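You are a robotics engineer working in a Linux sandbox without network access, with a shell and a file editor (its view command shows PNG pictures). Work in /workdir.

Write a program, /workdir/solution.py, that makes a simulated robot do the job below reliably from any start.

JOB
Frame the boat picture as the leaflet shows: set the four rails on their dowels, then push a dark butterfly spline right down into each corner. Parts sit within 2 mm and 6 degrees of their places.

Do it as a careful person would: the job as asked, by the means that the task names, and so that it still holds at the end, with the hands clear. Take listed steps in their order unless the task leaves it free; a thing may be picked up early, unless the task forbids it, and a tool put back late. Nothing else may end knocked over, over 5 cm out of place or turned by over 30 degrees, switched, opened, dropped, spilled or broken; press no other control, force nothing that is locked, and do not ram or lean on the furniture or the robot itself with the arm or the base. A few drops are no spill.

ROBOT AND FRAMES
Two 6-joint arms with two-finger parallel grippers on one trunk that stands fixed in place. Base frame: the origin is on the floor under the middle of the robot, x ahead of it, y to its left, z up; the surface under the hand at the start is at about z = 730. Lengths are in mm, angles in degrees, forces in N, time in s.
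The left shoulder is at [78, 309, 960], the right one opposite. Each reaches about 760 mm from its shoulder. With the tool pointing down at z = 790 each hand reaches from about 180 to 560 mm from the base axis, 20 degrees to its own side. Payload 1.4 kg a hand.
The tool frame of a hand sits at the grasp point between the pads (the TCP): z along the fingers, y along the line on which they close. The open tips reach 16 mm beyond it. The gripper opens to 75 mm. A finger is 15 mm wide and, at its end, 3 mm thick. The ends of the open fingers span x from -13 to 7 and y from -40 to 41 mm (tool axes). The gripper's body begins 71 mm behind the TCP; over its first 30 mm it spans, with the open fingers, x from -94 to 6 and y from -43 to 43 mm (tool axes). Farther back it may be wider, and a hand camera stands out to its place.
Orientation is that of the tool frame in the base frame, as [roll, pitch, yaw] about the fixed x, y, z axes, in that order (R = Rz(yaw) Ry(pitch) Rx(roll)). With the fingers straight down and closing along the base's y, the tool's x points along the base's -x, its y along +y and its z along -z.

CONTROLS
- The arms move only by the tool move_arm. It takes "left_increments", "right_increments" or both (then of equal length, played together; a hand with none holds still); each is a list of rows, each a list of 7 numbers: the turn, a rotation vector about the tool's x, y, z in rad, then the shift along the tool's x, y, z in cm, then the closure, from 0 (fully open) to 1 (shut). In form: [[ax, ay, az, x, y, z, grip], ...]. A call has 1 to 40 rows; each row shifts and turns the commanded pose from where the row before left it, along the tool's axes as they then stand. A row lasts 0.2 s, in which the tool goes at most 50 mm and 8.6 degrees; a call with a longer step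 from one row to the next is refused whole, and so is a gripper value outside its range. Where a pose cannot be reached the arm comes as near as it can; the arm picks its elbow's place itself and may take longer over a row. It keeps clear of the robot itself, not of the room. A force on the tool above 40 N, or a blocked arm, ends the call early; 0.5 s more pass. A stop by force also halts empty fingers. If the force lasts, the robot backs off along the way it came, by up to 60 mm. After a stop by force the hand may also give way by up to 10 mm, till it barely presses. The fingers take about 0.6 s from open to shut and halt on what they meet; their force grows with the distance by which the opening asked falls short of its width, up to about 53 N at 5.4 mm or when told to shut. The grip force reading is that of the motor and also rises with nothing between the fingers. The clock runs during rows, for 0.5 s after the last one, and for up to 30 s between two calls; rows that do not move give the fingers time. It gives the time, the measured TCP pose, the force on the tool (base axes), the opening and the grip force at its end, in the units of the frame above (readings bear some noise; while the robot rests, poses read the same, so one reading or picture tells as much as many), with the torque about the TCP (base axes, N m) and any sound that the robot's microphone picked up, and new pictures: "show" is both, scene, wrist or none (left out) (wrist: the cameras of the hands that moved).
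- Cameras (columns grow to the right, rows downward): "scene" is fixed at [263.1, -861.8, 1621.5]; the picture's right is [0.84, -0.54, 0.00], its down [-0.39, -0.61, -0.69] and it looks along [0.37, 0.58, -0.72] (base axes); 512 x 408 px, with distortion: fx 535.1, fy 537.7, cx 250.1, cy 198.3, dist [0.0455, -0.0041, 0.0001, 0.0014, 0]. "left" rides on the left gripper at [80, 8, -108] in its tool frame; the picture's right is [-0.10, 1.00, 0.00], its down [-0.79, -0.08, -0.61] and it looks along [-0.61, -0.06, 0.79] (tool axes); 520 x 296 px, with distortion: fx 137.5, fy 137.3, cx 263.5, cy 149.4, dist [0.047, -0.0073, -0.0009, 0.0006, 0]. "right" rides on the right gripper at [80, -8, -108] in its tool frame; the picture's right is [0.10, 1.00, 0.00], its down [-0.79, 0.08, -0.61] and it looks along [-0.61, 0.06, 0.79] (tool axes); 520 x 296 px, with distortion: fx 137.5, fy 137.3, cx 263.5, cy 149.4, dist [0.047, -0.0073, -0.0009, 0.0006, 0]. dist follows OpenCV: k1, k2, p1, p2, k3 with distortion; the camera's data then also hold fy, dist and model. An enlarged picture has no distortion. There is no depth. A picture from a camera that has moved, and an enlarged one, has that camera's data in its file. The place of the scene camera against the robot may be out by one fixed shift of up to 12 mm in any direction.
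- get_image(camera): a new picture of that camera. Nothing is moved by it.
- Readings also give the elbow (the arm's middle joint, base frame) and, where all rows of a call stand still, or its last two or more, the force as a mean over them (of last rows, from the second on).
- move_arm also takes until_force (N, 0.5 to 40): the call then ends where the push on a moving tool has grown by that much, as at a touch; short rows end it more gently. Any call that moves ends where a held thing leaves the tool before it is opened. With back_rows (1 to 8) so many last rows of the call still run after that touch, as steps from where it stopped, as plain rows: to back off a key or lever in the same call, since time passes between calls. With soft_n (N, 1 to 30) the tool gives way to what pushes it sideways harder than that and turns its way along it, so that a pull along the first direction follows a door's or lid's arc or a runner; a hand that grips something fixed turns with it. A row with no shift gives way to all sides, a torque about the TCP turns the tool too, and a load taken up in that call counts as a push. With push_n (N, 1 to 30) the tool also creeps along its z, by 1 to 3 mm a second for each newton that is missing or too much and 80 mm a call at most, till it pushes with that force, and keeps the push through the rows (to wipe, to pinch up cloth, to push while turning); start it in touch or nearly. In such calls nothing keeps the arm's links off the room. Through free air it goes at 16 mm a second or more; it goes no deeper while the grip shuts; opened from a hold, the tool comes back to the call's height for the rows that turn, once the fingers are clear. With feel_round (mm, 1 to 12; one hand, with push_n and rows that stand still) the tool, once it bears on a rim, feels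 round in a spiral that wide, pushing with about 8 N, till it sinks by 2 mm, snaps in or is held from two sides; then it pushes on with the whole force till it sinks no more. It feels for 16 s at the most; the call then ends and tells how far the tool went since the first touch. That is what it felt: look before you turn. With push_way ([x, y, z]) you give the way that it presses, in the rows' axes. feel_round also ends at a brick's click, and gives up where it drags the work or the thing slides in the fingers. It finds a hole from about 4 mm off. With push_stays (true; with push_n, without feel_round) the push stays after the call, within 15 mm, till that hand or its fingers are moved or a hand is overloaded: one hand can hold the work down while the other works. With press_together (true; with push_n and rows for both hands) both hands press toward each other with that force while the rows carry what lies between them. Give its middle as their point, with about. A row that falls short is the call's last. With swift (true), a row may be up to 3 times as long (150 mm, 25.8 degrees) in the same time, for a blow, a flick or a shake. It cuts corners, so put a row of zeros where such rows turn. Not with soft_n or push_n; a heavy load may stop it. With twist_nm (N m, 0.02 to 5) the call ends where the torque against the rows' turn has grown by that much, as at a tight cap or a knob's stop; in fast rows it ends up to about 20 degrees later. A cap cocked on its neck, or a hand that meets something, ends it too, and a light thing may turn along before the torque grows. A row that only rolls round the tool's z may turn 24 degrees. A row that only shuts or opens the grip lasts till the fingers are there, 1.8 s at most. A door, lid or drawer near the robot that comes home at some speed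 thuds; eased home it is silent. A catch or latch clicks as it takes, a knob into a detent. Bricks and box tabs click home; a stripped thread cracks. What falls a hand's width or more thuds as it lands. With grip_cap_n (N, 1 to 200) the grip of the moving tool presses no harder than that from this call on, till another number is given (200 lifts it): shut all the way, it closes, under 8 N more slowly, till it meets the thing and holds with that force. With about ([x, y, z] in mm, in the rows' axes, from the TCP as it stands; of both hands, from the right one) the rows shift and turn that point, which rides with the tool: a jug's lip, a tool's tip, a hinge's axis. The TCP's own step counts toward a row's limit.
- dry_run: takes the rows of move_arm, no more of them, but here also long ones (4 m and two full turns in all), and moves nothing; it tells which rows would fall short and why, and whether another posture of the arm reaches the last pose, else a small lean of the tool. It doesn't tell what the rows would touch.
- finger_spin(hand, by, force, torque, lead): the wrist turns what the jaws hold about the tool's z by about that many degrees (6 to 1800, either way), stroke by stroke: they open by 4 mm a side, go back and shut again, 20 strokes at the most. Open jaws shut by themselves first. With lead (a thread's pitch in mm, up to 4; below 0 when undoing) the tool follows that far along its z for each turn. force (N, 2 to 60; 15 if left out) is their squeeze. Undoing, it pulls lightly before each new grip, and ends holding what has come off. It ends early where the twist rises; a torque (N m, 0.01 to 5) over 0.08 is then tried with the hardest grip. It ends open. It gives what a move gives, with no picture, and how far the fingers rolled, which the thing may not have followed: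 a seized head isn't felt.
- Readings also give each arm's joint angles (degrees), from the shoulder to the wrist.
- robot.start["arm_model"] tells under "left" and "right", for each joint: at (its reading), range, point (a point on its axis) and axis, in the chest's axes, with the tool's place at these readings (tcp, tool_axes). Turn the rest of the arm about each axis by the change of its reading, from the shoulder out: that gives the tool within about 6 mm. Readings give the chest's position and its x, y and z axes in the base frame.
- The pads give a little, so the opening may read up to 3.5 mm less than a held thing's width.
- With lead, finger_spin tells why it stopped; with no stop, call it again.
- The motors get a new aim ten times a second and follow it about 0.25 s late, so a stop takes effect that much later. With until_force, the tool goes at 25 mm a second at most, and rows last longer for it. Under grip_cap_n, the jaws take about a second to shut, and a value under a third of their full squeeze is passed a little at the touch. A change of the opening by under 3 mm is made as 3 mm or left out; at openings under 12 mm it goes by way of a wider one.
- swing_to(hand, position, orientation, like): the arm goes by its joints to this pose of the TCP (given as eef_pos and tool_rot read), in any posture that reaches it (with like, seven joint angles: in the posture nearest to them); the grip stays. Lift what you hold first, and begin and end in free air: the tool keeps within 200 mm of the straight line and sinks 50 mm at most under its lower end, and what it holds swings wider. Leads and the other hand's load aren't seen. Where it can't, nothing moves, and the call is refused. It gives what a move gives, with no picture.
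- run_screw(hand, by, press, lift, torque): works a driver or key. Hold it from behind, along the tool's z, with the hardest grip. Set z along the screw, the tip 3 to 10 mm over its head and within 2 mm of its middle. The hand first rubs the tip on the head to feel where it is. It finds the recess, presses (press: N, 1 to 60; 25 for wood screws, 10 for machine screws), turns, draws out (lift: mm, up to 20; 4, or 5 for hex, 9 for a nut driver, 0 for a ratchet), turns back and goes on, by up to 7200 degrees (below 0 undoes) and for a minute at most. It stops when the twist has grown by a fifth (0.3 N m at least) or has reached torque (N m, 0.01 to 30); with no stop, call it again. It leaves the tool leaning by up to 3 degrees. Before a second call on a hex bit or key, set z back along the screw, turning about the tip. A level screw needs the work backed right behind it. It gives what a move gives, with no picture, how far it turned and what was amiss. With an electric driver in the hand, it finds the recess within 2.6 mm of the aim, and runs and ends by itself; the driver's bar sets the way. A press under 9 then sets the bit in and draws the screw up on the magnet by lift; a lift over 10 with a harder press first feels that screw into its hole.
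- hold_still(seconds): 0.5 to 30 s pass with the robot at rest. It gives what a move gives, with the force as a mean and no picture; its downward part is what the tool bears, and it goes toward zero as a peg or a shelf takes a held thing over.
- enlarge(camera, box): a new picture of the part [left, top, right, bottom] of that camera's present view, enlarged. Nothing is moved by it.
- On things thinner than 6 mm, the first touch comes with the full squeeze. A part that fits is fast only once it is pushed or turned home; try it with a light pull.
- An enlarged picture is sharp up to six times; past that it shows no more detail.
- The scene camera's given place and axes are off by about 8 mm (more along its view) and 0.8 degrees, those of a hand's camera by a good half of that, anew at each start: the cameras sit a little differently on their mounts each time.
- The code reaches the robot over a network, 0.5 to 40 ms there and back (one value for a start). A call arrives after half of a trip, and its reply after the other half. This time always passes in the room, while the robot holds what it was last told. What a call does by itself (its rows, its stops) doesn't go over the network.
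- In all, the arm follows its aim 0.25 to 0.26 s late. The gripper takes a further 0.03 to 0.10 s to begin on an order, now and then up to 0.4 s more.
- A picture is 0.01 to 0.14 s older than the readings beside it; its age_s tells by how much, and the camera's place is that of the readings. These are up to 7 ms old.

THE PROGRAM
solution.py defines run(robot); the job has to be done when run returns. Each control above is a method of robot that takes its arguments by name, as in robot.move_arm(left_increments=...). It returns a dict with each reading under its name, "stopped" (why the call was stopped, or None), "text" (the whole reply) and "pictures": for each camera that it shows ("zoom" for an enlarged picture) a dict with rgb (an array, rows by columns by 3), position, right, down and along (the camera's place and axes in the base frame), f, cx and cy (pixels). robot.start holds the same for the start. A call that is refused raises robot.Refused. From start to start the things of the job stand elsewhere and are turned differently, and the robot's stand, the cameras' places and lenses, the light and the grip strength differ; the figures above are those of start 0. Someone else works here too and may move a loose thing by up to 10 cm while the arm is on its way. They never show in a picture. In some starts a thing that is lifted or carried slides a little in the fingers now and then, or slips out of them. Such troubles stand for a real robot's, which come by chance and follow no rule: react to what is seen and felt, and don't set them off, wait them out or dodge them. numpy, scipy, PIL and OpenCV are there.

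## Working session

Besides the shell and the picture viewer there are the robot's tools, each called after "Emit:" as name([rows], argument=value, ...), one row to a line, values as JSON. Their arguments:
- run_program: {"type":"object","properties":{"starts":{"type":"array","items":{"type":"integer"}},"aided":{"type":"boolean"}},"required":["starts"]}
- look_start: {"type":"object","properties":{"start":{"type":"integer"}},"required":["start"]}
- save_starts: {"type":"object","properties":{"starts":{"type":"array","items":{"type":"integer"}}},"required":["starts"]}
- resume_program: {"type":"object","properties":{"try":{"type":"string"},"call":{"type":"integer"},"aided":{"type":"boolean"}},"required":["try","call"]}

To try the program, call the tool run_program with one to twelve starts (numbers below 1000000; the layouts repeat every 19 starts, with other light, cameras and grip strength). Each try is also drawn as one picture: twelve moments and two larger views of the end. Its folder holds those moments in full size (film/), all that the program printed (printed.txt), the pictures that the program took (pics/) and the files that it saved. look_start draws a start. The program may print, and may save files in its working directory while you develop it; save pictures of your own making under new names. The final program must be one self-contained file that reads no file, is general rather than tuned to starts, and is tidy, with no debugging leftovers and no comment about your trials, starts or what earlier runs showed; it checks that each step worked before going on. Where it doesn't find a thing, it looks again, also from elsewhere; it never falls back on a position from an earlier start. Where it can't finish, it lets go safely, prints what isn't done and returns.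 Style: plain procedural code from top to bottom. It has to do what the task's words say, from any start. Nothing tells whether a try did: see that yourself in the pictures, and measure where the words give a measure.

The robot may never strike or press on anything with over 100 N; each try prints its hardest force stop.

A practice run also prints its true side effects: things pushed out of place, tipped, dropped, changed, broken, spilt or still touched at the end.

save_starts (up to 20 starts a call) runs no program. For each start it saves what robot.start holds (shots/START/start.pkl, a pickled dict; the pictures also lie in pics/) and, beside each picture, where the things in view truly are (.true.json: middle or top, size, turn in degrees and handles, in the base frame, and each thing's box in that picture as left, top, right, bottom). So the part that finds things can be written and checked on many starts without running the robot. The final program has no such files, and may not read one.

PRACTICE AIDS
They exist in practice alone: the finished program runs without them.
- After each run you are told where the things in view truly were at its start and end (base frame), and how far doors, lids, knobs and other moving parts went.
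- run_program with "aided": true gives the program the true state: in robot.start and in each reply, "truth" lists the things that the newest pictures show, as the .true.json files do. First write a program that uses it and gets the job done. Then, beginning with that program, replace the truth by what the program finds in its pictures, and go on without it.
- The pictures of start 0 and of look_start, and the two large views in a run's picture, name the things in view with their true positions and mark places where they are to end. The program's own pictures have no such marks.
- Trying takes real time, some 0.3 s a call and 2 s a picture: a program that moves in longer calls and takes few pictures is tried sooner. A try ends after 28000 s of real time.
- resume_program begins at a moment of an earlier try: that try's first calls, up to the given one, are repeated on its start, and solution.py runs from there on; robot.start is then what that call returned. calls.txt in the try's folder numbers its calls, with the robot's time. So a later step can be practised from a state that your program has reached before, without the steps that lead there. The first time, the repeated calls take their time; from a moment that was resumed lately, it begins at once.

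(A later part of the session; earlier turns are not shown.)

Emit:
run_program(starts=[312,313,314,315,316,317,318,319,320,321])

```text
start 312: the program ran to its end; ended at 893 s after 757 calls; force stops 0; side effects: none; picture: runs/032_start312/film.png
truly, at the start (base frame, mm): boat picture middle [622.0, 4.0, 744.0], turned -38.0 degrees; long rail middle [615.0, 299.0, 746.0], turned -103.0 degrees; short rail middle [532.0, 329.0, 746.0], turned 89.0 degrees; butterfly spline middle [473.0, 353.0, 751.0], turned -93.0 degrees; butterfly spline middle [423.0, 255.0, 751.0], turned 4.0 degrees; long rail middle [602.0, -362.0, 746.0], turned 60.0 degrees; short rail middle [512.0, -288.0, 746.0], turned 90.0 degrees; butterfly spline middle [425.0, -251.0, 751.0], turned -146.0 degrees; butterfly spline middle [431.0, -351.0, 751.0], turned -111.0 degrees; right rail board middle [507.0, -298.0, 734.0], turned -93.0 degrees; left rail board middle [537.0, 317.0, 734.0], turned -103.0 degrees
truly, at the end (base frame, mm): boat picture middle [391.0, 41.0, 744.0], turned -81.0 degrees; long rail middle [467.0, 53.0, 751.0], turned 99.0 degrees; short rail middle [375.0, 136.0, 751.0], turned -171.0 degrees; butterfly spline middle [449.0, 144.0, 756.0], turned -36.0 degrees; butterfly spline middle [303.0, 121.0, 756.0], turned 55.0 degrees; long rail middle [315.0, 29.0, 751.0], turned -81.0 degrees; short rail middle [406.0, -53.0, 751.0], turned 9.0 degrees; butterfly spline middle [333.0, -63.0, 756.0], turned -36.0 degrees; butterfly spline middle [479.0, -39.0, 756.0], turned -127.0 degrees; right rail board middle [507.0, -298.0, 734.0], turned -93.0 degrees; left rail board middle [537.0, 317.0, 734.0], turned -103.0 degrees
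A long rail slipped out of the right hand.
The picture is framed.

start 313: the program ran to its end; ended at 885 s after 772 calls; force stops 0; side effects: none; picture: runs/032_start313/film.png
truly, at the start (base frame, mm): boat picture middle [610.0, 62.0, 744.0], turned -5.0 degrees; long rail middle [620.0, 342.0, 746.0], turned -84.0 degrees; short rail middle [547.0, 325.0, 746.0], turned -81.0 degrees; butterfly spline middle [473.0, 328.0, 751.0], turned -26.0 degrees; butterfly spline middle [412.0, 205.0, 736.0], turned -92.0 degrees; long rail middle [611.0, -311.0, 746.0], turned -79.0 degrees; short rail middle [506.0, -314.0, 746.0], turned 98.0 degrees; butterfly spline middle [429.0, -147.0, 751.0], turned -142.0 degrees; butterfly spline middle [445.0, -300.0, 751.0], turned -21.0 degrees; right rail board middle [521.0, -263.0, 734.0], turned -92.0 degrees; left rail board middle [541.0, 334.0, 734.0], turned -84.0 degrees
truly, at the end (base frame, mm): boat picture middle [380.0, 15.0, 744.0], turned 8.0 degrees; long rail middle [369.0, 91.0, 751.0], turned -172.0 degrees; short rail middle [476.0, 29.0, 751.0], turned 98.0 degrees; butterfly spline middle [278.0, 75.0, 756.0], turned -128.0 degrees; butterfly spline middle [462.0, 101.0, 756.0], turned -37.0 degrees; long rail middle [392.0, -61.0, 751.0], turned 8.0 degrees; short rail middle [285.0, 1.0, 751.0], turned -81.0 degrees; butterfly spline middle [299.0, -72.0, 756.0], turned -36.0 degrees; butterfly spline middle [484.0, -44.0, 756.0], turned -127.0 degrees; left rail board middle [541.0, 334.0, 734.0], turned -84.0 degrees; right rail board middle [521.0, -263.0, 734.0], turned -92.0 degrees
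The picture is framed.

start 314: the program ran to its end; ended at 887 s after 742 calls; force stops 0; side effects: none; picture: runs/032_start314/film.png
truly, at the start (base frame, mm): boat picture middle [533.0, 29.0, 744.0], turned 154.0 degrees; long rail middle [669.0, 407.0, 746.0], turned 51.0 degrees; short rail middle [554.0, 322.0, 746.0], turned -86.0 degrees; butterfly spline middle [460.0, 413.0, 751.0], turned 161.0 degrees; butterfly spline middle [472.0, 286.0, 751.0], turned -36.0 degrees; long rail middle [655.0, -287.0, 746.0], turned -70.0 degrees; short rail middle [547.0, -247.0, 746.0], turned 93.0 degrees; butterfly spline middle [412.0, -140.0, 741.0], turned 84.0 degrees; butterfly spline middle [472.0, -277.0, 751.0], turned -5.0 degrees; left rail board middle [548.0, 332.0, 734.0], turned -89.0 degrees; right rail board middle [542.0, -257.0, 734.0], turned -90.0 degrees
truly, at the end (base frame, mm): boat picture middle [382.0, 6.0, 744.0], turned -168.0 degrees; long rail middle [366.0, 82.0, 751.0], turned -169.0 degrees; short rail middle [476.0, 26.0, 751.0], turned 102.0 degrees; butterfly spline middle [276.0, 61.0, 756.0], turned 57.0 degrees; butterfly spline middle [458.0, 97.0, 756.0], turned -33.0 degrees; long rail middle [397.0, -69.0, 751.0], turned 12.0 degrees; short rail middle [288.0, -13.0, 751.0], turned -78.0 degrees; butterfly spline middle [488.0, -47.0, 756.0], turned -123.0 degrees; butterfly spline middle [305.0, -85.0, 756.0], turned -33.0 degrees; left rail board middle [548.0, 332.0, 734.0], turned -89.0 degrees; right rail board middle [542.0, -257.0, 734.0], turned -90.0 degrees
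The picture is framed.

start 315: the program ran to its end; ended at 1086 s after 950 calls; force stops 0; side effects: none; picture: runs/032_start315/film.png
truly, at the start (base frame, mm): boat picture middle [630.0, 65.0, 744.0], turned 17.0 degrees; long rail middle [668.0, 417.0, 745.0], turned -64.0 degrees; short rail middle [535.0, 384.0, 746.0], turned -96.0 degrees; butterfly spline middle [464.0, 464.0, 751.0], turned 63.0 degrees; butterfly spline middle [445.0, 296.0, 751.0], turned 15.0 degrees; long rail middle [615.0, -239.0, 746.0], turned 77.0 degrees; short rail middle [531.0, -260.0, 746.0], turned 71.0 degrees; butterfly spline middle [416.0, -68.0, 741.0], turned -111.0 degrees; butterfly spline middle [464.0, -226.0, 751.0], turned -18.0 degrees; left rail board middle [531.0, 394.0, 734.0], turned -99.0 degrees; right rail board middle [537.0, -222.0, 734.0], turned -103.0 degrees
truly, at the end (base frame, mm): boat picture middle [386.0, 32.0, 744.0], turned 97.0 degrees; long rail middle [462.0, 41.0, 751.0], turned 97.0 degrees; short rail middle [374.0, 127.0, 751.0], turned -173.0 degrees; butterfly spline middle [448.0, 133.0, 756.0], turned 141.0 degrees; butterfly spline middle [301.0, 115.0, 756.0], turned 52.0 degrees; long rail middle [310.0, 23.0, 751.0], turned -83.0 degrees; short rail middle [397.0, -63.0, 751.0], turned -173.0 degrees; butterfly spline middle [470.0, -51.0, 756.0], turned -128.0 degrees; butterfly spline middle [324.0, -69.0, 756.0], turned -38.0 degrees; left rail board middle [531.0, 394.0, 734.0], turned -99.0 degrees; right rail board middle [537.0, -222.0, 734.0], turned -103.0 degrees
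A long rail slipped out of the right hand.
A short rail slipped out of the right hand.
The picture is framed.

start 316: the program ran to its end; ended at 1010 s after 800 calls; force stops 0; side effects: none; picture: runs/032_start316/film.png
truly, at the start (base frame, mm): boat picture middle [612.0, -2.0, 744.0], turned -161.0 degrees; long rail middle [656.0, 335.0, 746.0], turned -90.0 degrees; short rail middle [581.0, 325.0, 746.0], turned -87.0 degrees; butterfly spline middle [511.0, 411.0, 751.0], turned -176.0 degrees; butterfly spline middle [467.0, 297.0, 751.0], turned 81.0 degrees; long rail middle [656.0, -278.0, 746.0], turned 89.0 degrees; short rail middle [575.0, -237.0, 746.0], turned 101.0 degrees; butterfly spline middle [382.0, -104.0, 742.0], turned 34.0 degrees; butterfly spline middle [410.0, -297.0, 742.0], turned -13.0 degrees; left rail board middle [576.0, 335.0, 734.0], turned -90.0 degrees
truly, at the end (base frame, mm): boat picture middle [376.0, -6.0, 744.0], turned 172.0 degrees; long rail middle [386.0, 71.0, 751.0], turned 172.0 degrees; short rail middle [281.0, 8.0, 751.0], turned -98.0 degrees; butterfly spline middle [294.0, 81.0, 756.0], turned -143.0 degrees; butterfly spline middle [479.0, 54.0, 756.0], turned 127.0 degrees; long rail middle [364.0, -82.0, 751.0], turned -8.0 degrees; short rail middle [471.0, -20.0, 751.0], turned 82.0 degrees; butterfly spline middle [457.0, -92.0, 756.0], turned 35.0 degrees; butterfly spline middle [273.0, -65.0, 756.0], turned -54.0 degrees; left rail board middle [576.0, 335.0, 734.0], turned -90.0 degrees; right rail board middle [575.0, -277.0, 734.0], turned -90.0 degrees
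A spline slipped out of the right hand.
The picture is framed.

start 317: the program ran to its end; ended at 938 s after 896 calls; force stops 0; side effects: none; picture: runs/032_start317/film.png
truly, at the start (base frame, mm): boat picture middle [563.0, 27.0, 744.0], turned 10.0 degrees; long rail middle [663.0, 367.0, 745.0], turned -23.0 degrees; short rail middle [538.0, 322.0, 746.0], turned -76.0 degrees; butterfly spline middle [428.0, 327.0, 751.0], turned -164.0 degrees; butterfly spline middle [455.0, 194.0, 751.0], turned -49.0 degrees; long rail middle [617.0, -268.0, 746.0], turned 77.0 degrees; short rail middle [546.0, -241.0, 746.0], turned 80.0 degrees; butterfly spline middle [460.0, -133.0, 751.0], turned 9.0 degrees; butterfly spline middle [466.0, -254.0, 751.0], turned -18.0 degrees; left rail board middle [532.0, 331.0, 734.0], turned -79.0 degrees; right rail board middle [539.0, -250.0, 734.0], turned -103.0 degrees
truly, at the end (base frame, mm): boat picture middle [379.0, 37.0, 744.0], turned 6.0 degrees; long rail middle [371.0, 114.0, 751.0], turned -175.0 degrees; short rail middle [474.0, 47.0, 751.0], turned 96.0 degrees; butterfly spline middle [279.0, 103.0, 756.0], turned -129.0 degrees; butterfly spline middle [464.0, 120.0, 756.0], turned -39.0 degrees; long rail middle [387.0, -39.0, 751.0], turned 5.0 degrees; short rail middle [283.0, 28.0, 751.0], turned -84.0 degrees; butterfly spline middle [294.0, -45.0, 756.0], turned 141.0 degrees; butterfly spline middle [480.0, -27.0, 756.0], turned -130.0 degrees; left rail board middle [532.0, 331.0, 734.0], turned -79.0 degrees; right rail board middle [539.0, -250.0, 734.0], turned -103.0 degrees
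The picture is framed.

start 318: the program ran to its end; ended at 968 s after 606 calls; force stops 2, the hardest at 57 N; side effects: none; picture: runs/032_start318/film.png
truly, at the start (base frame, mm): boat picture middle [623.0, 67.0, 744.0], turned -163.0 degrees; long rail middle [659.0, 377.0, 746.0], turned -82.0 degrees; short rail middle [548.0, 348.0, 746.0], turned -93.0 degrees; butterfly spline middle [477.0, 337.0, 751.0], turned 140.0 degrees; butterfly spline middle [446.0, 251.0, 751.0], turned -98.0 degrees; long rail middle [625.0, -296.0, 746.0], turned 119.0 degrees; short rail middle [525.0, -248.0, 746.0], turned 93.0 degrees; butterfly spline middle [427.0, -180.0, 751.0], turned 97.0 degrees; butterfly spline middle [450.0, -278.0, 751.0], turned -5.0 degrees; right rail board middle [520.0, -258.0, 734.0], turned -90.0 degrees; left rail board middle [544.0, 358.0, 734.0], turned -96.0 degrees
truly, at the end (base frame, mm): boat picture middle [370.0, -2.0, 744.0], turned -97.0 degrees; long rail middle [294.0, 8.0, 751.0], turned -97.0 degrees; short rail middle [548.0, 348.0, 746.0], turned -93.0 degrees; butterfly spline middle [477.0, 337.0, 751.0], turned 140.0 degrees; butterfly spline middle [446.0, 251.0, 751.0], turned -98.0 degrees; long rail middle [256.0, -301.0, 756.0], turned 20.0 degrees; short rail middle [314.0, -305.0, 746.0], turned 124.0 degrees; butterfly spline middle [286.0, -199.0, 736.0], turned 86.0 degrees; butterfly spline middle [276.0, -285.0, 742.0], turned -144.0 degrees; right rail board middle [414.0, -262.0, 734.0], turned -94.0 degrees; left rail board middle [544.0, 358.0, 734.0], turned -96.0 degrees
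The robot refused move_arm: row 36 steps farther than a row can; nothing moved
The robot refused move_arm: row 1 steps farther than a row can; nothing moved
The robot refused move_arm: row 1 steps farther than a row can; nothing moved
The robot refused move_arm: row 34 steps farther than a row can; nothing moved
Not in place: 1 long rail(s), 2 short rail(s), 4 spline(s).

start 319: the program ran to its end; ended at 959 s after 844 calls; force stops 0; side effects: none; picture: runs/032_start319/film.png
truly, at the start (base frame, mm): boat picture middle [634.0, -48.0, 744.0], turned 35.0 degrees; long rail middle [641.0, 323.0, 746.0], turned -69.0 degrees; short rail middle [575.0, 287.0, 746.0], turned -66.0 degrees; butterfly spline middle [467.0, 367.0, 751.0], turned -121.0 degrees; butterfly spline middle [477.0, 227.0, 751.0], turned 51.0 degrees; long rail middle [642.0, -378.0, 746.0], turned 81.0 degrees; short rail middle [570.0, -356.0, 746.0], turned 84.0 degrees; butterfly spline middle [417.0, -200.0, 742.0], turned 175.0 degrees; butterfly spline middle [345.0, -322.0, 742.0], turned -104.0 degrees; right rail board middle [563.0, -365.0, 734.0], turned -99.0 degrees; left rail board middle [566.0, 294.0, 734.0], turned -69.0 degrees
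truly, at the end (base frame, mm): boat picture middle [383.0, 30.0, 744.0], turned 98.0 degrees; long rail middle [459.0, 41.0, 751.0], turned 98.0 degrees; short rail middle [370.0, 125.0, 751.0], turned -172.0 degrees; butterfly spline middle [443.0, 132.0, 756.0], turned -37.0 degrees; butterfly spline middle [297.0, 112.0, 756.0], turned 53.0 degrees; long rail middle [306.0, 19.0, 751.0], turned -82.0 degrees; short rail middle [396.0, -65.0, 751.0], turned 8.0 degrees; butterfly spline middle [322.0, -73.0, 756.0], turned 143.0 degrees; butterfly spline middle [469.0, -51.0, 756.0], turned -127.0 degrees; right rail board middle [562.0, -365.0, 734.0], turned -99.0 degrees; left rail board middle [566.0, 295.0, 734.0], turned -69.0 degrees
The picture is framed.

start 320: the program ran to its end; ended at 1007 s after 880 calls; force stops 0; side effects: none; picture: runs/032_start320/film.png
truly, at the start (base frame, mm): boat picture middle [625.0, 35.0, 744.0], turned -16.0 degrees; long rail middle [648.0, 341.0, 746.0], turned 76.0 degrees; short rail middle [587.0, 305.0, 746.0], turned -96.0 degrees; butterfly spline middle [451.0, 399.0, 741.0], turned -88.0 degrees; butterfly spline middle [483.0, 241.0, 751.0], turned 77.0 degrees; long rail middle [678.0, -290.0, 746.0], turned 90.0 degrees; short rail middle [554.0, -227.0, 746.0], turned -19.0 degrees; butterfly spline middle [372.0, -156.0, 742.0], turned 86.0 degrees; butterfly spline middle [528.0, -310.0, 751.0], turned -5.0 degrees; right rail board middle [598.0, -290.0, 734.0], turned -90.0 degrees
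truly, at the end (base frame, mm): boat picture middle [379.0, 11.0, 744.0], turned 9.0 degrees; long rail middle [366.0, 87.0, 751.0], turned -170.0 degrees; short rail middle [474.0, 27.0, 751.0], turned 100.0 degrees; butterfly spline middle [275.0, 69.0, 756.0], turned -125.0 degrees; butterfly spline middle [458.0, 99.0, 756.0], turned 145.0 degrees; long rail middle [392.0, -65.0, 751.0], turned 10.0 degrees; short rail middle [284.0, -5.0, 751.0], turned -80.0 degrees; butterfly spline middle [300.0, -78.0, 756.0], turned 145.0 degrees; butterfly spline middle [484.0, -46.0, 756.0], turned -125.0 degrees; left rail board middle [583.0, 315.0, 734.0], turned -99.0 degrees; right rail board middle [598.0, -290.0, 734.0], turned -90.0 degrees
The picture is framed.

start 321: the program ran to its end; ended at 1026 s after 848 calls; force stops 0; side effects: none; picture: runs/032_start321/film.png
truly, at the start (base frame, mm): boat picture middle [552.0, 92.0, 744.0], turned -150.0 degrees; long rail middle [628.0, 429.0, 746.0], turned -77.0 degrees; short rail middle [557.0, 402.0, 746.0], turned -74.0 degrees; butterfly spline middle [477.0, 414.0, 751.0], turned -67.0 degrees; butterfly spline middle [418.0, 248.0, 742.0], turned -178.0 degrees; long rail middle [625.0, -188.0, 746.0], turned 91.0 degrees; short rail middle [553.0, -238.0, 746.0], turned -77.0 degrees; butterfly spline middle [436.0, -176.0, 751.0], turned 26.0 degrees; butterfly spline middle [475.0, -210.0, 751.0], turned -4.0 degrees; right rail board middle [545.0, -189.0, 734.0], turned -89.0 degrees; left rail board middle [550.0, 411.0, 734.0], turned -77.0 degrees
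truly, at the end (base frame, mm): boat picture middle [374.0, 42.0, 744.0], turned -174.0 degrees; long rail middle [366.0, 119.0, 751.0], turned -174.0 degrees; short rail middle [470.0, 53.0, 751.0], turned 97.0 degrees; butterfly spline middle [459.0, 126.0, 756.0], turned -39.0 degrees; butterfly spline middle [274.0, 105.0, 756.0], turned -128.0 degrees; long rail middle [383.0, -35.0, 751.0], turned 6.0 degrees; short rail middle [279.0, 31.0, 751.0], turned -84.0 degrees; butterfly spline middle [476.0, -21.0, 756.0], turned 51.0 degrees; butterfly spline middle [290.0, -42.0, 756.0], turned -36.0 degrees; left rail board middle [550.0, 411.0, 734.0], turned -77.0 degrees; right rail board middle [545.0, -189.0, 734.0], turned -89.0 degrees
A long rail slipped out of the right hand.
The picture is framed.
```

View /workdir/runs/032_start318/film.png

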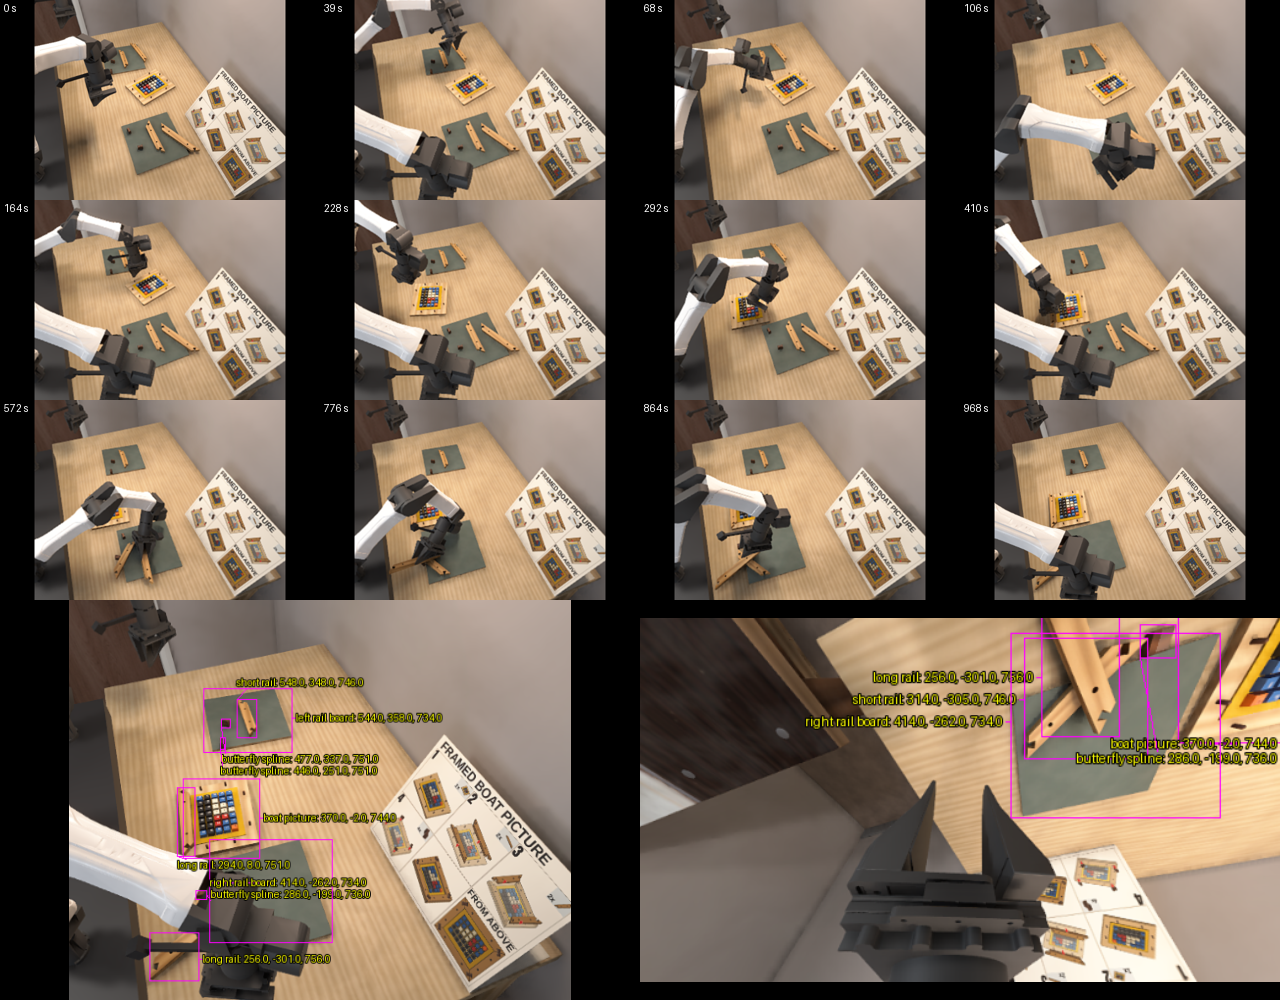

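```bash
cd /workdir; ls runs/032_start318 runs/032_start318/pics | head -40; ls runs/032_start318/pics | wc -l; cat runs/032_start318/printed.txt; head -c 1500 runs/032_start318/calls.txt; grep -n -i "refus\|stop" runs/032_start318/calls.txt | head -20
```

```text
runs/032_start318:
calls.txt
film
film.png
pics
printed.txt
solution.py

runs/032_start318/pics:
000_left.json
000_left.png
000_right.json
000_right.png
000_scene.json
000_scene.png
005_zoom.json
005_zoom.png
006_zoom.json
006_zoom.png
008_zoom.json
008_zoom.png
009_zoom.json
009_zoom.png
011_zoom.json
011_zoom.png
012_zoom.json
012_zoom.png
017_zoom.json
017_zoom.png
018_zoom.json
018_zoom.png
021_zoom.json
021_zoom.png
022_zoom.json
022_zoom.png
024_zoom.json
024_zoom.png
025_zoom.json
025_zoom.png
029_zoom.json
530
The robot refused move_arm: row 36 steps farther than a row can; nothing moved
The robot refused move_arm: row 1 steps farther than a row can; nothing moved
The robot refused move_arm: row 1 steps farther than a row can; nothing moved
The robot refused move_arm: row 34 steps farther than a row can; nothing moved
Not in place: 1 long rail(s), 2 short rail(s), 4 spline(s).
1 3.4 s move_arm
2 6.1 s move_arm
3 7.6 s move_arm
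4 7.7 s enlarge
5 7.7 s enlarge
6 9.4 s move_arm
7 9.5 s enlarge
8 9.5 s enlarge
9 10.8 s move_arm
10 10.8 s enlarge
11 10.9 s enlarge
12 13.5 s move_arm
13 15.8 s move_arm
14 17.4 s move_arm
15 17.4 s enlarge
16 17.4 s enlarge
17 18.8 s move_arm
18 18.8 s enlarge
19 18.8 s enlarge
20 20.2 s move_arm
21 20.2 s enlarge
22 20.2 s enlarge
23 22.9 s move_arm
24 26.8 s move_arm
25 26.9 s enlarge
26 29.9 s move_arm
27 29.9 s enlarge
28 33.3 s move_arm
29 33.3 s enlarge
30 35.9 s move_arm
31 35.9 s enlarge
32 39.1 s move_arm
33 39.2 s enlarge
34 42.8 s move_arm
35 42.8 s enlarge
36 45.6 s move_arm
37 45.7 s enlarge
38 51.5 s move_arm
39 56.0 s move_arm
40 56.1 s enlarge
41 62.2 s move_arm
42 62.2 s enlarge
43 64.9 s move_arm
44 64.9 s enlarge
45 68.2 s move_arm
46 68.2 s enlarge
47 71.5 s move_arm
48 71.5 s enlarge
49 74.2 s move_arm
50 74.2 s enlarge
51 77.3 s move_arm
52 77.4 s enlarge
53 84.0 s move_arm
54 84.0 s enlarge
55 89.6 s move_arm
56 89.7 s enlarge
57 94.9 s move_arm
58 95.0 s enlarge
59 98.1 s move_arm
60 98.1 s enlarge
61 100.5 s move_arm
62 100.5 s enlarge
63 105.9 s move_arm
64 105.9 s enlarge
65 109.1 s move_arm
66 109.1 s enlarge
67 111.1 s move_arm
68 114.8 s move_arm
69 114.9 s enlarge
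70 118.3 s move_arm
71 118.3 s enlarge
72 125.3 s move_arm
73 125.3 s enlarge
74 128.3 s move_arm
75 128.3 s enlarge
76 130.5 s move_arm
77 130.6 s enlarge
78 137.1 s move_arm
79 137.1 s enlarge
80 139.7 s move_arm
81 139.8 s enlar
```

```bash
cd /workdir && sed -n 400,900p solution.py
```

```text
    return np.c_[a + along[:, None] * way, np.tile(way, (count, 1)), np.full(count, kind)]


def ring(polygon, z, spacing, kind=ANY, trim=1.0):
    return np.vstack([line((*a, z), (*b, z), spacing, kind, trim)
                      for a, b in zip(polygon, np.roll(polygon, -1, 0))])


def arc(centre, radius, z, angles, kind):
    c, s, zero = np.cos(angles), np.sin(angles), 0 * angles
    return np.c_[centre[0] + radius * c, centre[1] + radius * s, zero + z, -s, c, zero, zero + kind]


def rectangle(a, b, centre=(0, 0)):
    return np.array([(-a, -b), (a, -b), (a, b), (-a, b)], float) + centre


def prism_corners(polygon, low, high):
    return np.array([(*corner, z) for z in (low, high) for corner in polygon])


def hidden(points, eye, polygon, low, high):
    """Which points an upright prism hides from the eye."""
    def cross(a, b):
        return a[..., 0] * b[..., 1] - a[..., 1] * b[..., 0]

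    ray = eye - points
    rise = np.where(abs(ray[:, 2]) < 1e-6, 1e-6, ray[:, 2])
    ta, tb = (low + 0.05 - points[:, 2]) / rise, (high - 0.05 - points[:, 2]) / rise
    t0 = np.maximum(np.minimum(ta, tb), 0.6 / np.linalg.norm(ray, axis=1))
    t1 = np.minimum(np.maximum(ta, tb), 1)
    u = polygon[None] - (points[:, :2] + t0[:, None] * ray[:, :2])[:, None]
    v = np.roll(u, -1, 1)
    e = ((t1 - t0)[:, None] * ray[:, :2])[:, None]
    crosses = (cross(e, u) * cross(e, v) < 0) & (cross(u, v) * cross(u - e, v - e) < 0)
    spans = ((u[..., 1] > 0) != (v[..., 1] > 0)) & (cross(u, v) * (v[..., 1] - u[..., 1]) > 0)
    return (t1 > t0) & (crosses.any(1) | (spans.sum(1) % 2 == 1))


def in_sight(samples, eye, blockers):
    """The samples that none of the blockers, each a pose and a prism, hides from the eye."""
    for place, prism in blockers:
        samples = samples[~hidden(apply(inv(place), samples[:, :3]), apply(inv(place), eye), *prism)]
    return samples


def find_edges(view, in_camera, samples, reach):
    """Search across each sample for its edge. Gives the samples in sight and, for each,
    the edge's pixel, the edge's normal and a weight that is zero where none was found."""
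    height, width = view.covered.shape
    seen = apply(in_camera, samples[:, :3])
    at = pixels(view, seen)
    whole = np.clip(at, 0, (width - 1, height - 1)).astype(int)
    keep = (seen[:, 2] > 20) & (at > 3).all(1) & (at < (width - 4, height - 4)).all(1)
    keep &= view.covered[whole[:, 1], whole[:, 0]] == 0
    samples, at = samples[keep], at[keep]
    if not len(samples):
        return samples, at, at, np.zeros(0)
    way = pixels(view, apply(in_camera, samples[:, :3] + 0.1 * samples[:, 3:6])) - at
    way /= np.linalg.norm(way, axis=1, keepdims=True) + 1e-9
    normal = np.c_[-way[:, 1], way[:, 0]]
    across = np.arange(-int(reach) - 3, int(reach) + 3.1, 0.5)
    profile = 0
    for k in (-1, 0, 1):
        grid = ((at + k * way)[:, None] + across[None, :, None] * normal[:, None]).astype(np.float32)
        profile += cv2.remap(view.light, grid, None, cv2.INTER_LINEAR, borderMode=cv2.BORDER_REPLICATE) / 3

    def slope(values):
        d = 2 * gaussian_filter1d(values, 1.4, axis=1, order=1, mode="nearest")
        kind = samples[:, 6:7]
        return np.where(kind == DARK, d.mean(2),
                        np.where(kind == YELLOW, d[..., 2], np.sqrt((d * d).mean(2))))

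    sharp, strength = slope(profile), slope(np.sqrt(profile ** (1 / 2.2) * 255 + 4))
    peak = np.zeros(sharp.shape, bool)
    peak[:, 1:-1] = (sharp[:, 1:-1] >= sharp[:, :-2]) & (sharp[:, 1:-1] > sharp[:, 2:])
    merit = np.sqrt(np.maximum(strength, 0)) * np.exp(-(across / reach) ** 2)
    merit *= peak & (abs(across) <= reach) & (strength > 0.08)
    i, j = np.arange(len(samples)), np.clip(merit.argmax(1), 1, len(across) - 2)
    a, b, c = sharp[i, j - 1], sharp[i, j], sharp[i, j + 1]
    shift = across[j] + 0.25 * (a - c) / np.minimum(a - 2 * b + c, -1e-6)
    weight = np.where(merit.max(1) > 0, np.minimum(strength[i, j] / 0.5, 1), 0)
    return samples, at + normal * shift[:, None], normal, weight


def fit(views, edges, T, reach, spread=(20, 20, 20, 10, 10, 10), blockers=()):
    """Move the pose T until a shape's edges lie on those in the views.

    edges(view, eye, coarse) gives the shape's edges that show from an eye in its own frame;
    reach is how far off T may be, in mm; spread says how far the pose may stray from T
    along and about its own axes; blockers are prisms in front, with their poses.
    """
    expected = T
    prior = np.diag(1 / np.r_[spread[:3], np.radians(spread[3:])] ** 2)
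    scales = [view.f / np.linalg.norm(view.T[:3, 3] - T[:3, 3]) for view in views]
    reaches = [reach]
    while reaches[-1] * max(scales) > 2:
        reaches.append(reaches[-1] * 0.7)
    for reach in [reach] + reaches + [0]:
        matches = []
        for view, scale in zip(views, scales):
            eye = apply(inv(T), view.T[:3, 3])
            samples = in_sight(edges(view, eye, reach > 2.5), eye,
                               [(inv(T) @ place, prism) for place, prism in blockers])
            search = max(2.0, reach * scale)
            matches.append((view, search, *find_edges(view, inv(view.T) @ T, samples, search)))
        for step in range(4):
            normal_matrix, pull = prior.copy(), -prior @ to_vector(inv(expected) @ T)
            hits = total = 0
            for view, search, samples, found, normal, weight in matches:
                in_camera = inv(view.T) @ T
                seen = apply(in_camera, samples[:, :3])
                miss = ((found - pixels(view, seen)) * normal).sum(1)
                gradient = np.c_[normal, -(normal * seen[:, :2]).sum(1) / seen[:, 2]] * view.f / seen[:, 2:]
                gradient = gradient @ in_camera[:3, :3]
                J = np.c_[gradient, np.cross(samples[:, :3], gradient)]
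                scatter = max(0.5, search * 0.5 * 0.7 ** step)
                trust = weight / (1 + (miss / scatter) ** 2) ** 2 / max(1, scatter) ** 2
                normal_matrix += J.T @ (J * trust[:, None])
                pull += J.T @ (miss * trust)
                hits += ((abs(miss) < 1) & (weight > 0)).sum()
                total += len(miss)
            T = T @ from_vector(np.linalg.solve(normal_matrix, pull))
    return SimpleNamespace(T=T, score=hits / max(total, 20), hits=hits, certainty=normal_matrix)


def top_down(view, image, z, corner, shape, cell):
    """An image of the view laid onto the level z: rows go along y, columns along x."""
    lens = np.array([[view.f, 0, view.centre[0]], [0, view.f, view.centre[1]], [0, 0, 1]])
    plane = np.array([[cell, 0, corner[0]], [0, cell, corner[1]], [0, 0, z], [0, 0, 1]])
    in_camera = inv(view.T)[:3] @ plane
    laid = cv2.warpPerspective(image, lens @ in_camera, shape[::-1],
                               flags=cv2.INTER_LINEAR | cv2.WARP_INVERSE_MAP)
    rows, columns = np.ogrid[:shape[0], :shape[1]]
    laid[in_camera[2, 0] * columns + in_camera[2, 1] * rows + in_camera[2, 2] < 20] = 0
    return laid


# ---------------------------------------------------------------- shapes

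# The picture's frame lies in the middle of its base's top, with x along the long sides.
BASE, BASE_THICKNESS, BASE_HEIGHT = (110, 91), 11, 13
MAT, MAT_TOP = (82, 63.2), 2.2
KEY_PITCH, KEY_TOP, KEY_BLOCK = 19.24, 12.85, (66.5, 47.5)
DOWEL_RADIUS, DOWEL_TOP = 2.95, 14.5
DOWELS = np.array([(sx * x, sy * y) for x, y in ((52, 77), (96, 33)) for sx in (1, -1) for sy in (1, -1)], float)
BOARD_HALF, BOARD_HEIGHT = 123, 9

MAT_EDGES = ring(rectangle(*MAT), MAT_TOP, 3, YELLOW)
BASE_EDGES = np.vstack([ring(rectangle(*BASE), z, 4) for z in (0, -BASE_THICKNESS)])
KEY_EDGES = np.vstack([ring(rectangle(6.52, 6.94, (i * KEY_PITCH, j * KEY_PITCH)), KEY_TOP, 4, trim=2)
                       for i in range(-3, 4) for j in range(-2, 3)])


def dowel_edges(centre, eye):
    facing = math.atan2(eye[1] - centre[1], eye[0] - centre[0])
    a, b = (centre + DOWEL_RADIUS * np.array([math.cos(t), math.sin(t)])
            for t in (facing + math.pi / 2, facing - math.pi / 2))
    fan, top = np.linspace(-0.8, 0.8, 5), DOWEL_TOP - 1.9
    return np.vstack([line((*a, 0), (*a, top), 2, DARK), line((*b, top), (*b, 0), 2, DARK),
                      arc(centre, DOWEL_RADIUS, 0, facing + fan, DARK)])


def picture_edges(view, eye, coarse):
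    """The edges of the picture and of the tops of the rails that sit on it."""
    samples = [MAT_EDGES] if coarse else [MAT_EDGES, BASE_EDGES, KEY_EDGES, *(dowel_edges(c, eye) for c in DOWELS)]
    samples, tops = np.vstack(samples), []
    for kind, index in W.seated:
        if kind in RAILS:
            slot, top = SLOTS[kind][index], all_edges(kind)
            top = top[(top[:, 2] == 7) & ((abs(top[:, 1]) < 13.9) | (np.arange(len(top)) % 2 == 0))]
            tops.append(np.c_[apply(slot, top[:, :3]), top[:, 3:6] @ slot[:3, :3].T, top[:, 6]])
            outward = apply(inv(slot), samples[:, :3])[:, 1]
            samples[outward > -14.5, 6] = ANY
            samples = samples[outward < 13]
    solids = [(pose(), (rectangle(*BASE), -BASE_THICKNESS, 0)), (pose(), (rectangle(64, 45), 0, KEY_TOP - 0.5))]
    solids += blocking((kind, SLOTS[kind][index]) for kind, index in W.seated)
    return in_sight(np.vstack([samples, *tops]), eye, solids)


def finger_edges(view, eye, coarse):
    samples = []
    for sign in (1, -1):
        corners = finger(FINGER_OUTLINE, sign, view.width)
        for a, b, count in zip(corners, corners[1:], (20, 6, 6, 14, 20)):
            length = np.linalg.norm(a - b)
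            samples.append(line(*((a, b) if sign < 0 else (b, a)), 0.8 * length / count, DARK, 0.1 * length))
    return np.vstack(samples)


def rail_outline(length):
    """A rail from above: mitred ends with a dovetail notch each, the long outer side at +y."""
    end = np.array([(-28.44, -14), (-20.08, -5.62), (-30.05, 0.12), (-20.18, 10), (-14.45, 0.02), (-0.5, 14)])
    end += (length / 2, 0)
    return np.vstack([end, end[::-1] * (-1, 1)])


def bow_tie(length, end, waist):
    return np.array([(length, -end), (length, end), (0, waist), (-length, end), (-length, -end), (0, -waist)], float)


RAILS, KINDS = ("long", "short"), ("long", "short", "spline")
NAMES = {"long": "long rail", "short": "short rail", "spline": "spline"}
HALF_SIZE = {"long": np.array([109.5, 14, 7]), "short": np.array([90.5, 14, 7]), "spline": np.array([11, 6.5, 12])}
HOLE_AT = {"long": 52, "short": 33}
SPLINE_BODY, SPLINE_FACE = bow_tie(11, 6.5, 3.5), bow_tie(9.8, 4.94, 2.27)
SPLINE_CORNERS = np.vstack([prism_corners(SPLINE_BODY, -10, 10), prism_corners(SPLINE_FACE, -12, 12)])
PRISMS = {"long": [(rail_outline(220), -7, 7)], "short": [(rail_outline(182), -7, 7)],
          "spline": [(SPLINE_BODY * 0.995, -10, 10), (SPLINE_FACE, -12, 12)]}

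# Where the parts belong, in the picture's frame.
SLOTS = {"long": [pose(rz(a), rz(a) @ (0, 77, 7)) for a in (0, 180)],
         "short": [pose(rz(a), rz(a) @ (0, 96, 7)) for a in (90, 270)],
         "spline": [pose(rz(-45 * sx * sy), (93 * sx, 74 * sy, 12)) for sx in (1, -1) for sy in (1, -1)]}


@functools.cache
def all_edges(kind):
    if kind == "spline":
        rings = [ring(polygon, sign * z, 0.9, trim=0.7)
                 for polygon, z in ((SPLINE_BODY, 10), (SPLINE_FACE, 12)) for sign in (1, -1)]
        return np.vstack(rings + [line((*corner, -10), (*corner, 10), 0.9, trim=0.5) for corner in SPLINE_BODY])
    outline = PRISMS[kind][0][0]
    holes = np.vstack([arc((sign * HOLE_AT[kind], 0), 3.4, 7, np.arange(20) * math.pi / 10, DARK) for sign in (1, -1)])
    return np.vstack([ring(outline, 7, 2), ring(outline, -7, 3), holes, holes * (-1, 1, -1, -1, 1, -1, 1)]
                     + [line((*corner, -7), (*corner, 7), 3) for corner in outline])


def blocking(parts):
    return [(T, prism) for kind, T in parts for prism in PRISMS[kind]]


def edges_of(kind):
    return lambda view, eye, coarse: in_sight(all_edges(kind), eye, blocking([(kind, pose())]))


EDGES = {kind: edges_of(kind) for kind in PRISMS}


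def corners_of(kind, T):
    return apply(T, SPLINE_CORNERS) if kind == "spline" else box_corners(kind, T)


def box_corners(kind, T, margin=0):
    x, y, z = HALF_SIZE[kind] + margin
    return apply(T, prism_corners(rectangle(x, y), -z, z))


# ---------------------------------------------------------------- looking and calibrating

TABLE = 730.0            # the arms are calibrated against the table's top, which is given this height
STAND_FRONT = 175        # the hands stay ahead of the robot's own stand
FAR_LIMIT = 610          # and, when only looking, short of what stands at the back of the table
TRAVEL_HEIGHT = TABLE + 80
MAP_CORNER, MAP_CELL, MAP_SHAPE = np.array([120.0, -760]), 2.0, (760, 390)


def other(hand):
    return HANDS[hand == HANDS[0]]


def nearer_hand(point):
    return "left" if point[1] > 0 else "right"


def rest_pose(hand):
    return pose(pointing_down(180 + 25 * SIDE[hand]), (300, 470 * SIDE[hand], TABLE + 200))


def glide(hand, goal, speed):
    """Go to a pose by way of a height that clears everything on the table; a load is kept level."""
    start, goals = aimed_pose(hand), []
    if np.linalg.norm((goal - start)[:2, 3]) > 12 or apart(start, goal)[1] > 8:
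        first, last = (raised(T, max(TRAVEL_HEIGHT - T[2, 3], 0)) for T in (start, goal))
        goals = [first, last]
        if W.held and W.held.kind in RAILS:
            swing = (motor_angles(hand, last) - motor_angles(hand, first)) @ (1, 0, 0, 0, 0, -1)
            swing += (bearing(last[:, 1]) - bearing(first[:, 1]) - swing + 180) % 360 - 180
            count = int(abs(swing) / 30) + 1
            goals[1:1] = [pose(rz(s * swing) @ first[:3, :3], ((1 - s) * first + s * last)[:3, 3])
                          for s in np.arange(1, count) / count]
    return move(hand, *goals, goal, speed=speed, rest=2)


def stow(hand):
    if apart(aimed_pose(hand), rest_pose(hand))[0] > 30:
        glide(hand, rest_pose(hand), 40)


def travel(hand, goal):
    stow(other(hand))
    return glide(hand, goal, 25 if W.held else 35)


def viewpoints(hand, point, distance, slant=0, heading=None):
    """Reachable tool poses that show a point above the fingertips, first those whose line of sight has
    the slant and, if one is given, the heading, which counts from straight away from the arm."""
    outward = bearing(point - arm_base(hand))
    found = []
    for turn, pitch, roll in itertools.product(range(-90, 91, 30), range(-30, 41, 10), range(-30, 31, 10)):
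        R = pointing_down(outward + 180 + turn, pitch, roll)
        ray = R @ unit((-0.33, 0, 1))
        T = pose(R, point - distance * ray - R @ W.mount[hand][:3, 3])
        if (T[2, 3] > TABLE + 70 and STAND_FRONT + 80 < T[0, 3] < FAR_LIMIT
                and T[1, 3] * SIDE[hand] > -170 and slack(hand, T) > 2):
            astray = 0 if heading is None else abs(bearing(rz(-outward - heading) @ ray))
            found.append((abs(tilt(ray) - slant) + 0.4 * astray
                          + 0.08 * abs(turn) + 0.25 * abs(roll) + 0.1 * abs(pitch), T))
    return [T for _, T in sorted(found, key=lambda entry: entry[0])]


def look_at(hand, point, distance, choice=0, slant=0, heading=None):
    """Bring the camera over a point, from farther off if need be. A later choice gives another angle."""
    for further in (0, 40, 90, 160, 250):
        options = viewpoints(hand, point, distance + further, slant, heading)
        if options:
            goal = options[11 * choice % min(len(options), 50)]
            return travel(hand, goal) or travel(hand, goal)
    return False


def square(point, radius):
    return np.array(point, float) + prism_corners(rectangle(radius, radius), 0, 0)


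def tints(view):
    """How much redder than green, and greener than blue, each pixel is; shadows change neither."""
    rgb = cv2.GaussianBlur(view.rgb.astype(np.float32), (0, 0), 0.8) + 4
    return np.log(rgb[..., :2] / rgb[..., 1:]), rgb[..., 0]


def colours(view, leeway=0):
    """Masks of the colours that matter, judged against the table's wood. Yellow is graded, as glare pales it.
    With leeway, brown also takes in a spline's sides where they mirror a green board."""
    tint, red = tints(view)
    warm, rich = np.moveaxis(tint - W.wood[view.hand], 2, 0)
    rust, free = warm - 0.6 * rich, view.covered == 0
    return SimpleNamespace(yellow=(free & (warm < 0.2) & (red > 70)) * np.clip((rich - 0.15) / 0.4, 0, 1),
                           green=free & (warm < -0.13) & (rust < -0.06) & (rich > -0.32) & (red < 200),
                           brown=free & (rust > 0.075 - leeway) & (warm > 0.02 - 1.5 * leeway),
                           wood=free & (red > 70) & (rich > -0.11) & (rich < 0.5)
                           & (((warm > -0.08) & (rust < 0.075)) | (red > 240)))


def on_map(view, mask, z):
    return top_down(view, mask.astype(np.float32), z, MAP_CORNER, MAP_SHAPE, MAP_CELL)


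def share_on(layer, points):
    """The share of the points at which a layer of the map is set."""
    columns, rows = ((points[:, :2] - MAP_CORNER) / MAP_CELL).astype(int).T
    return (abs(layer[rows.clip(0, MAP_SHAPE[0] - 1), columns.clip(0, MAP_SHAPE[1] - 1)]) > 0.5).mean()


def best_match(layer, stencil, radius, yaws, z):
    """The best match of a turned stencil to a layer of the map, and its pose."""
    around = np.dstack(np.meshgrid(*[np.arange(-radius, radius + 1, MAP_CELL)] * 2))
    best = (-1, None)
    for yaw in yaws:
        kernel = stencil(abs(around @ rz(yaw)[:2, :2])).astype(np.float32)
        _, match, _, at = cv2.minMaxLoc(cv2.filter2D(layer, -1, kernel, borderType=cv2.BORDER_CONSTANT))
        if match > best[0]:
            best = (match, pose(rz(yaw), (*(MAP_CORNER + np.array(at) * MAP_CELL), z)))
    return best


def spot_picture(view):
    """The picture's rough pose, from the ring of yellow mat round the keys."""
    def stencil(local):
        return (2.0 * (local < np.add(MAT, 1)).all(2) - (local < np.add(BASE, -8)).all(2)
                - 1.5 * (local < np.add(KEY_BLOCK, -4)).all(2))

    z = TABLE + BASE_HEIGHT
    match, T = best_match(on_map(view, colours(view).yellow, z + MAT_TOP), stencil, 130, range(0, 180, 4), z)
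    if match < 250:
        return None
    return T @ pose(rz(180)) if W.picture is not None and T[:3, 0] @ W.picture[:3, 0] < 0 else T


def fit_picture(views, T, reach, lean=0.3):
    """The picture's fit from a pose, behind the part in the hand; None if it is poor."""
    held = [(W.held.kind, views[0].tool @ W.held.in_hand)] if W.held else []
    result = fit(views, picture_edges, T, reach, (30, 30, 30, lean, lean, 15), blocking(held))
    return result if result.score > 0.7 and result.hits > 70 else None


def first_good(results, enough=0.85):
    """The first fit that is good enough, or else the best one."""
    best = None
    for result in filter(None, results):
        if best is None or result.score > best.score:
            best = result
        if best.score > enough:
            break
    return best


def locate_picture(view, lean, anywhere):
    """The picture's fit in a view: near its last place or else, if asked for, wherever its mat shows."""
    best = W.picture is not None and fit_picture([view], W.picture, 10, lean)
    if anywhere and not (best and best.score > 0.85):
        guess = spot_picture(view)
        best = first_good([best, guess is not None and fit_picture([view], guess, 12, lean)])
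    return best if best and best.score > 0.76 and best.hits > 190 else None


def follow_picture(view, anywhere=True):
    """Update the picture's pose from a view. False if it doesn't show there."""
    result = locate_picture(view, 0.3, anywhere)
    if result is not None:
        W.picture = pose(rz(bearing(result.T[:, 0])), result.T[:3, 3])
    return result is not None


def see_picture(hand):
    """Measure the picture from where the hand is. False if it has been moved."""
    corners = apply(W.picture, prism_corners(rectangle(*np.add(BASE, 8)), 0, KEY_TOP))
    return follow_picture(snap(hand, corners), anywhere=False)


def calibrate_camera(hand):
    """Find how the camera sits on the hand from where it sees the fingers."""
    for attempt in range(3):
        travel(hand, pose(pointing_down(180, -25),
                          (300 + 20 * attempt, (330 - 70 * attempt) * SIDE[hand], TABLE + 110)))
        views = []
        for width in (20, 48, FULL_OPENING):
            set_opening(hand, width)
            for depth in (-45, 0):
                corners = [(x, sign * (width / 2 + 12), z) for x, z in ((9, 22), (0, depth - 10)) for sign in (1, -1)]
                views.append(snap(hand, apply(tool_pose(hand), corners)))
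        tint, red = (np.concatenate(layers) for layers in zip(*map(tints, views)))
        W.wood[hand] = np.median(tint[(red > 110) & (red < 245) & (tint.sum(2) > 0.2)], 0)
        for view in views:
            view.T, view.covered = W.mount[hand], 0 * view.covered
        result = fit(views, finger_edges, pose(), 12, (6, 6, 6, 0.6, 0.6, 0.6))
        if result.score > 0.6:
            W.mount[hand] = inv(result.T) @ W.mount[hand]
            return True
    return False


def solve_errors():
    """Fit both arms' errors to the sightings of the picture, which stood still at each of its places.
    Gives how badly the sightings agree."""
    places = sorted({sighting.place for sighting in W.sightings})
    last = [[s.T for s in W.sightings if s.place == place][-1] for place in places]
    x = np.r_[np.zeros(22), np.ravel([(*T[:2, 3], bearing(T[:, 0])) for T in last])]
    prior = np.r_[np.tile(1 / np.array([0.6, 0.8, 0.8, 2.5, 2.5, 3, 6, 6, 3, 0.5, 0.5]) ** 2, 2),
                  np.full(3 * len(places), 1e-9)]

    def miss(own, s):
        camera = corrected(s.view.hand, s.view.read, s.view.joints, own[:11]) @ W.mount[s.view.hand]
        picture = pose(rz(own[13]), (own[11], own[12], TABLE + BASE_HEIGHT))
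        return to_vector(inv(s.T) @ s.view.T @ inv(camera) @ picture)

    for tolerance in (1e6, 1e4, 300, 40, 40):
        normal_matrix, pull, misfit = np.diag(prior), -prior * x, prior @ x ** 2
        for s in W.sightings:
            own = np.r_[11 * HANDS.index(s.view.hand) + np.arange(11), 22 + 3 * places.index(s.place) + np.arange(3)]
            e = miss(x[own], s)
            J = np.array([miss(x[own] + 1e-3 * step, s) - e for step in np.eye(14)]).T / 1e-3
            play_in_joints = J[:, :6] * (0.2, 0.1, 0.1, 0.1, 0.15, 0.15)
            weight = np.linalg.inv(np.linalg.inv(s.certainty) + play_in_joints @ play_in_joints.T
                                   + np.diag([0.4] * 3 + [0.0015] * 3) ** 2)
            misfit += e @ weight @ e
            weight /= 1 + e @ weight @ e / tolerance
            normal_matrix[np.ix_(own, own)] += J.T @ weight @ J
            pull[own] -= J.T @ weight @ e
        x = x + np.linalg.solve(normal_matrix, pull)
    set_errors("left", x[:11])
    set_errors("right", x[11:22])
    W.picture = pose(rz(x[-1]), (x[-3], x[-2], TABLE + BASE_HEIGHT))
    return misfit


def sight_picture(view):
    """Find the picture in a view and improve the calibration by it. A sighting that disagrees
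    with the earlier ones means that the picture has been moved."""
    result = locate_picture(view, 8, True)
    if result is None:
        return False
    W.sightings.append(SimpleNamespace(view=view, T=result.T, certainty=result.certainty, place=W.place))
    misfit = solve_errors()
    if misfit > W.misfit + 45:
        W.sightings[-1].place = W.place = W.place + 1
        misfit = solve_errors()
    W.misfit = misfit
    return True


def find_picture(hand, take=follow_picture):
    """Look for the picture where it was, then all over the middle of the table, then again from other angles."""
    points = [] if W.picture is None else [(W.picture[:3, 3], 260, 150), (W.picture[:3, 3], 360, 260)]
    points += [(np.array([x, y * SIDE[hand], TABLE]), 380, 260)
               for x, y in ((580, 40), (430, 0), (700, 0), (560, 220), (560, -120))]
    return any(look_at(hand, point, distance, choice) and take(snap(hand, square(point, radius)))
               for choice in (0, 2) for point, distance, radius in points)


def calibrate_arm(hand, count):
```

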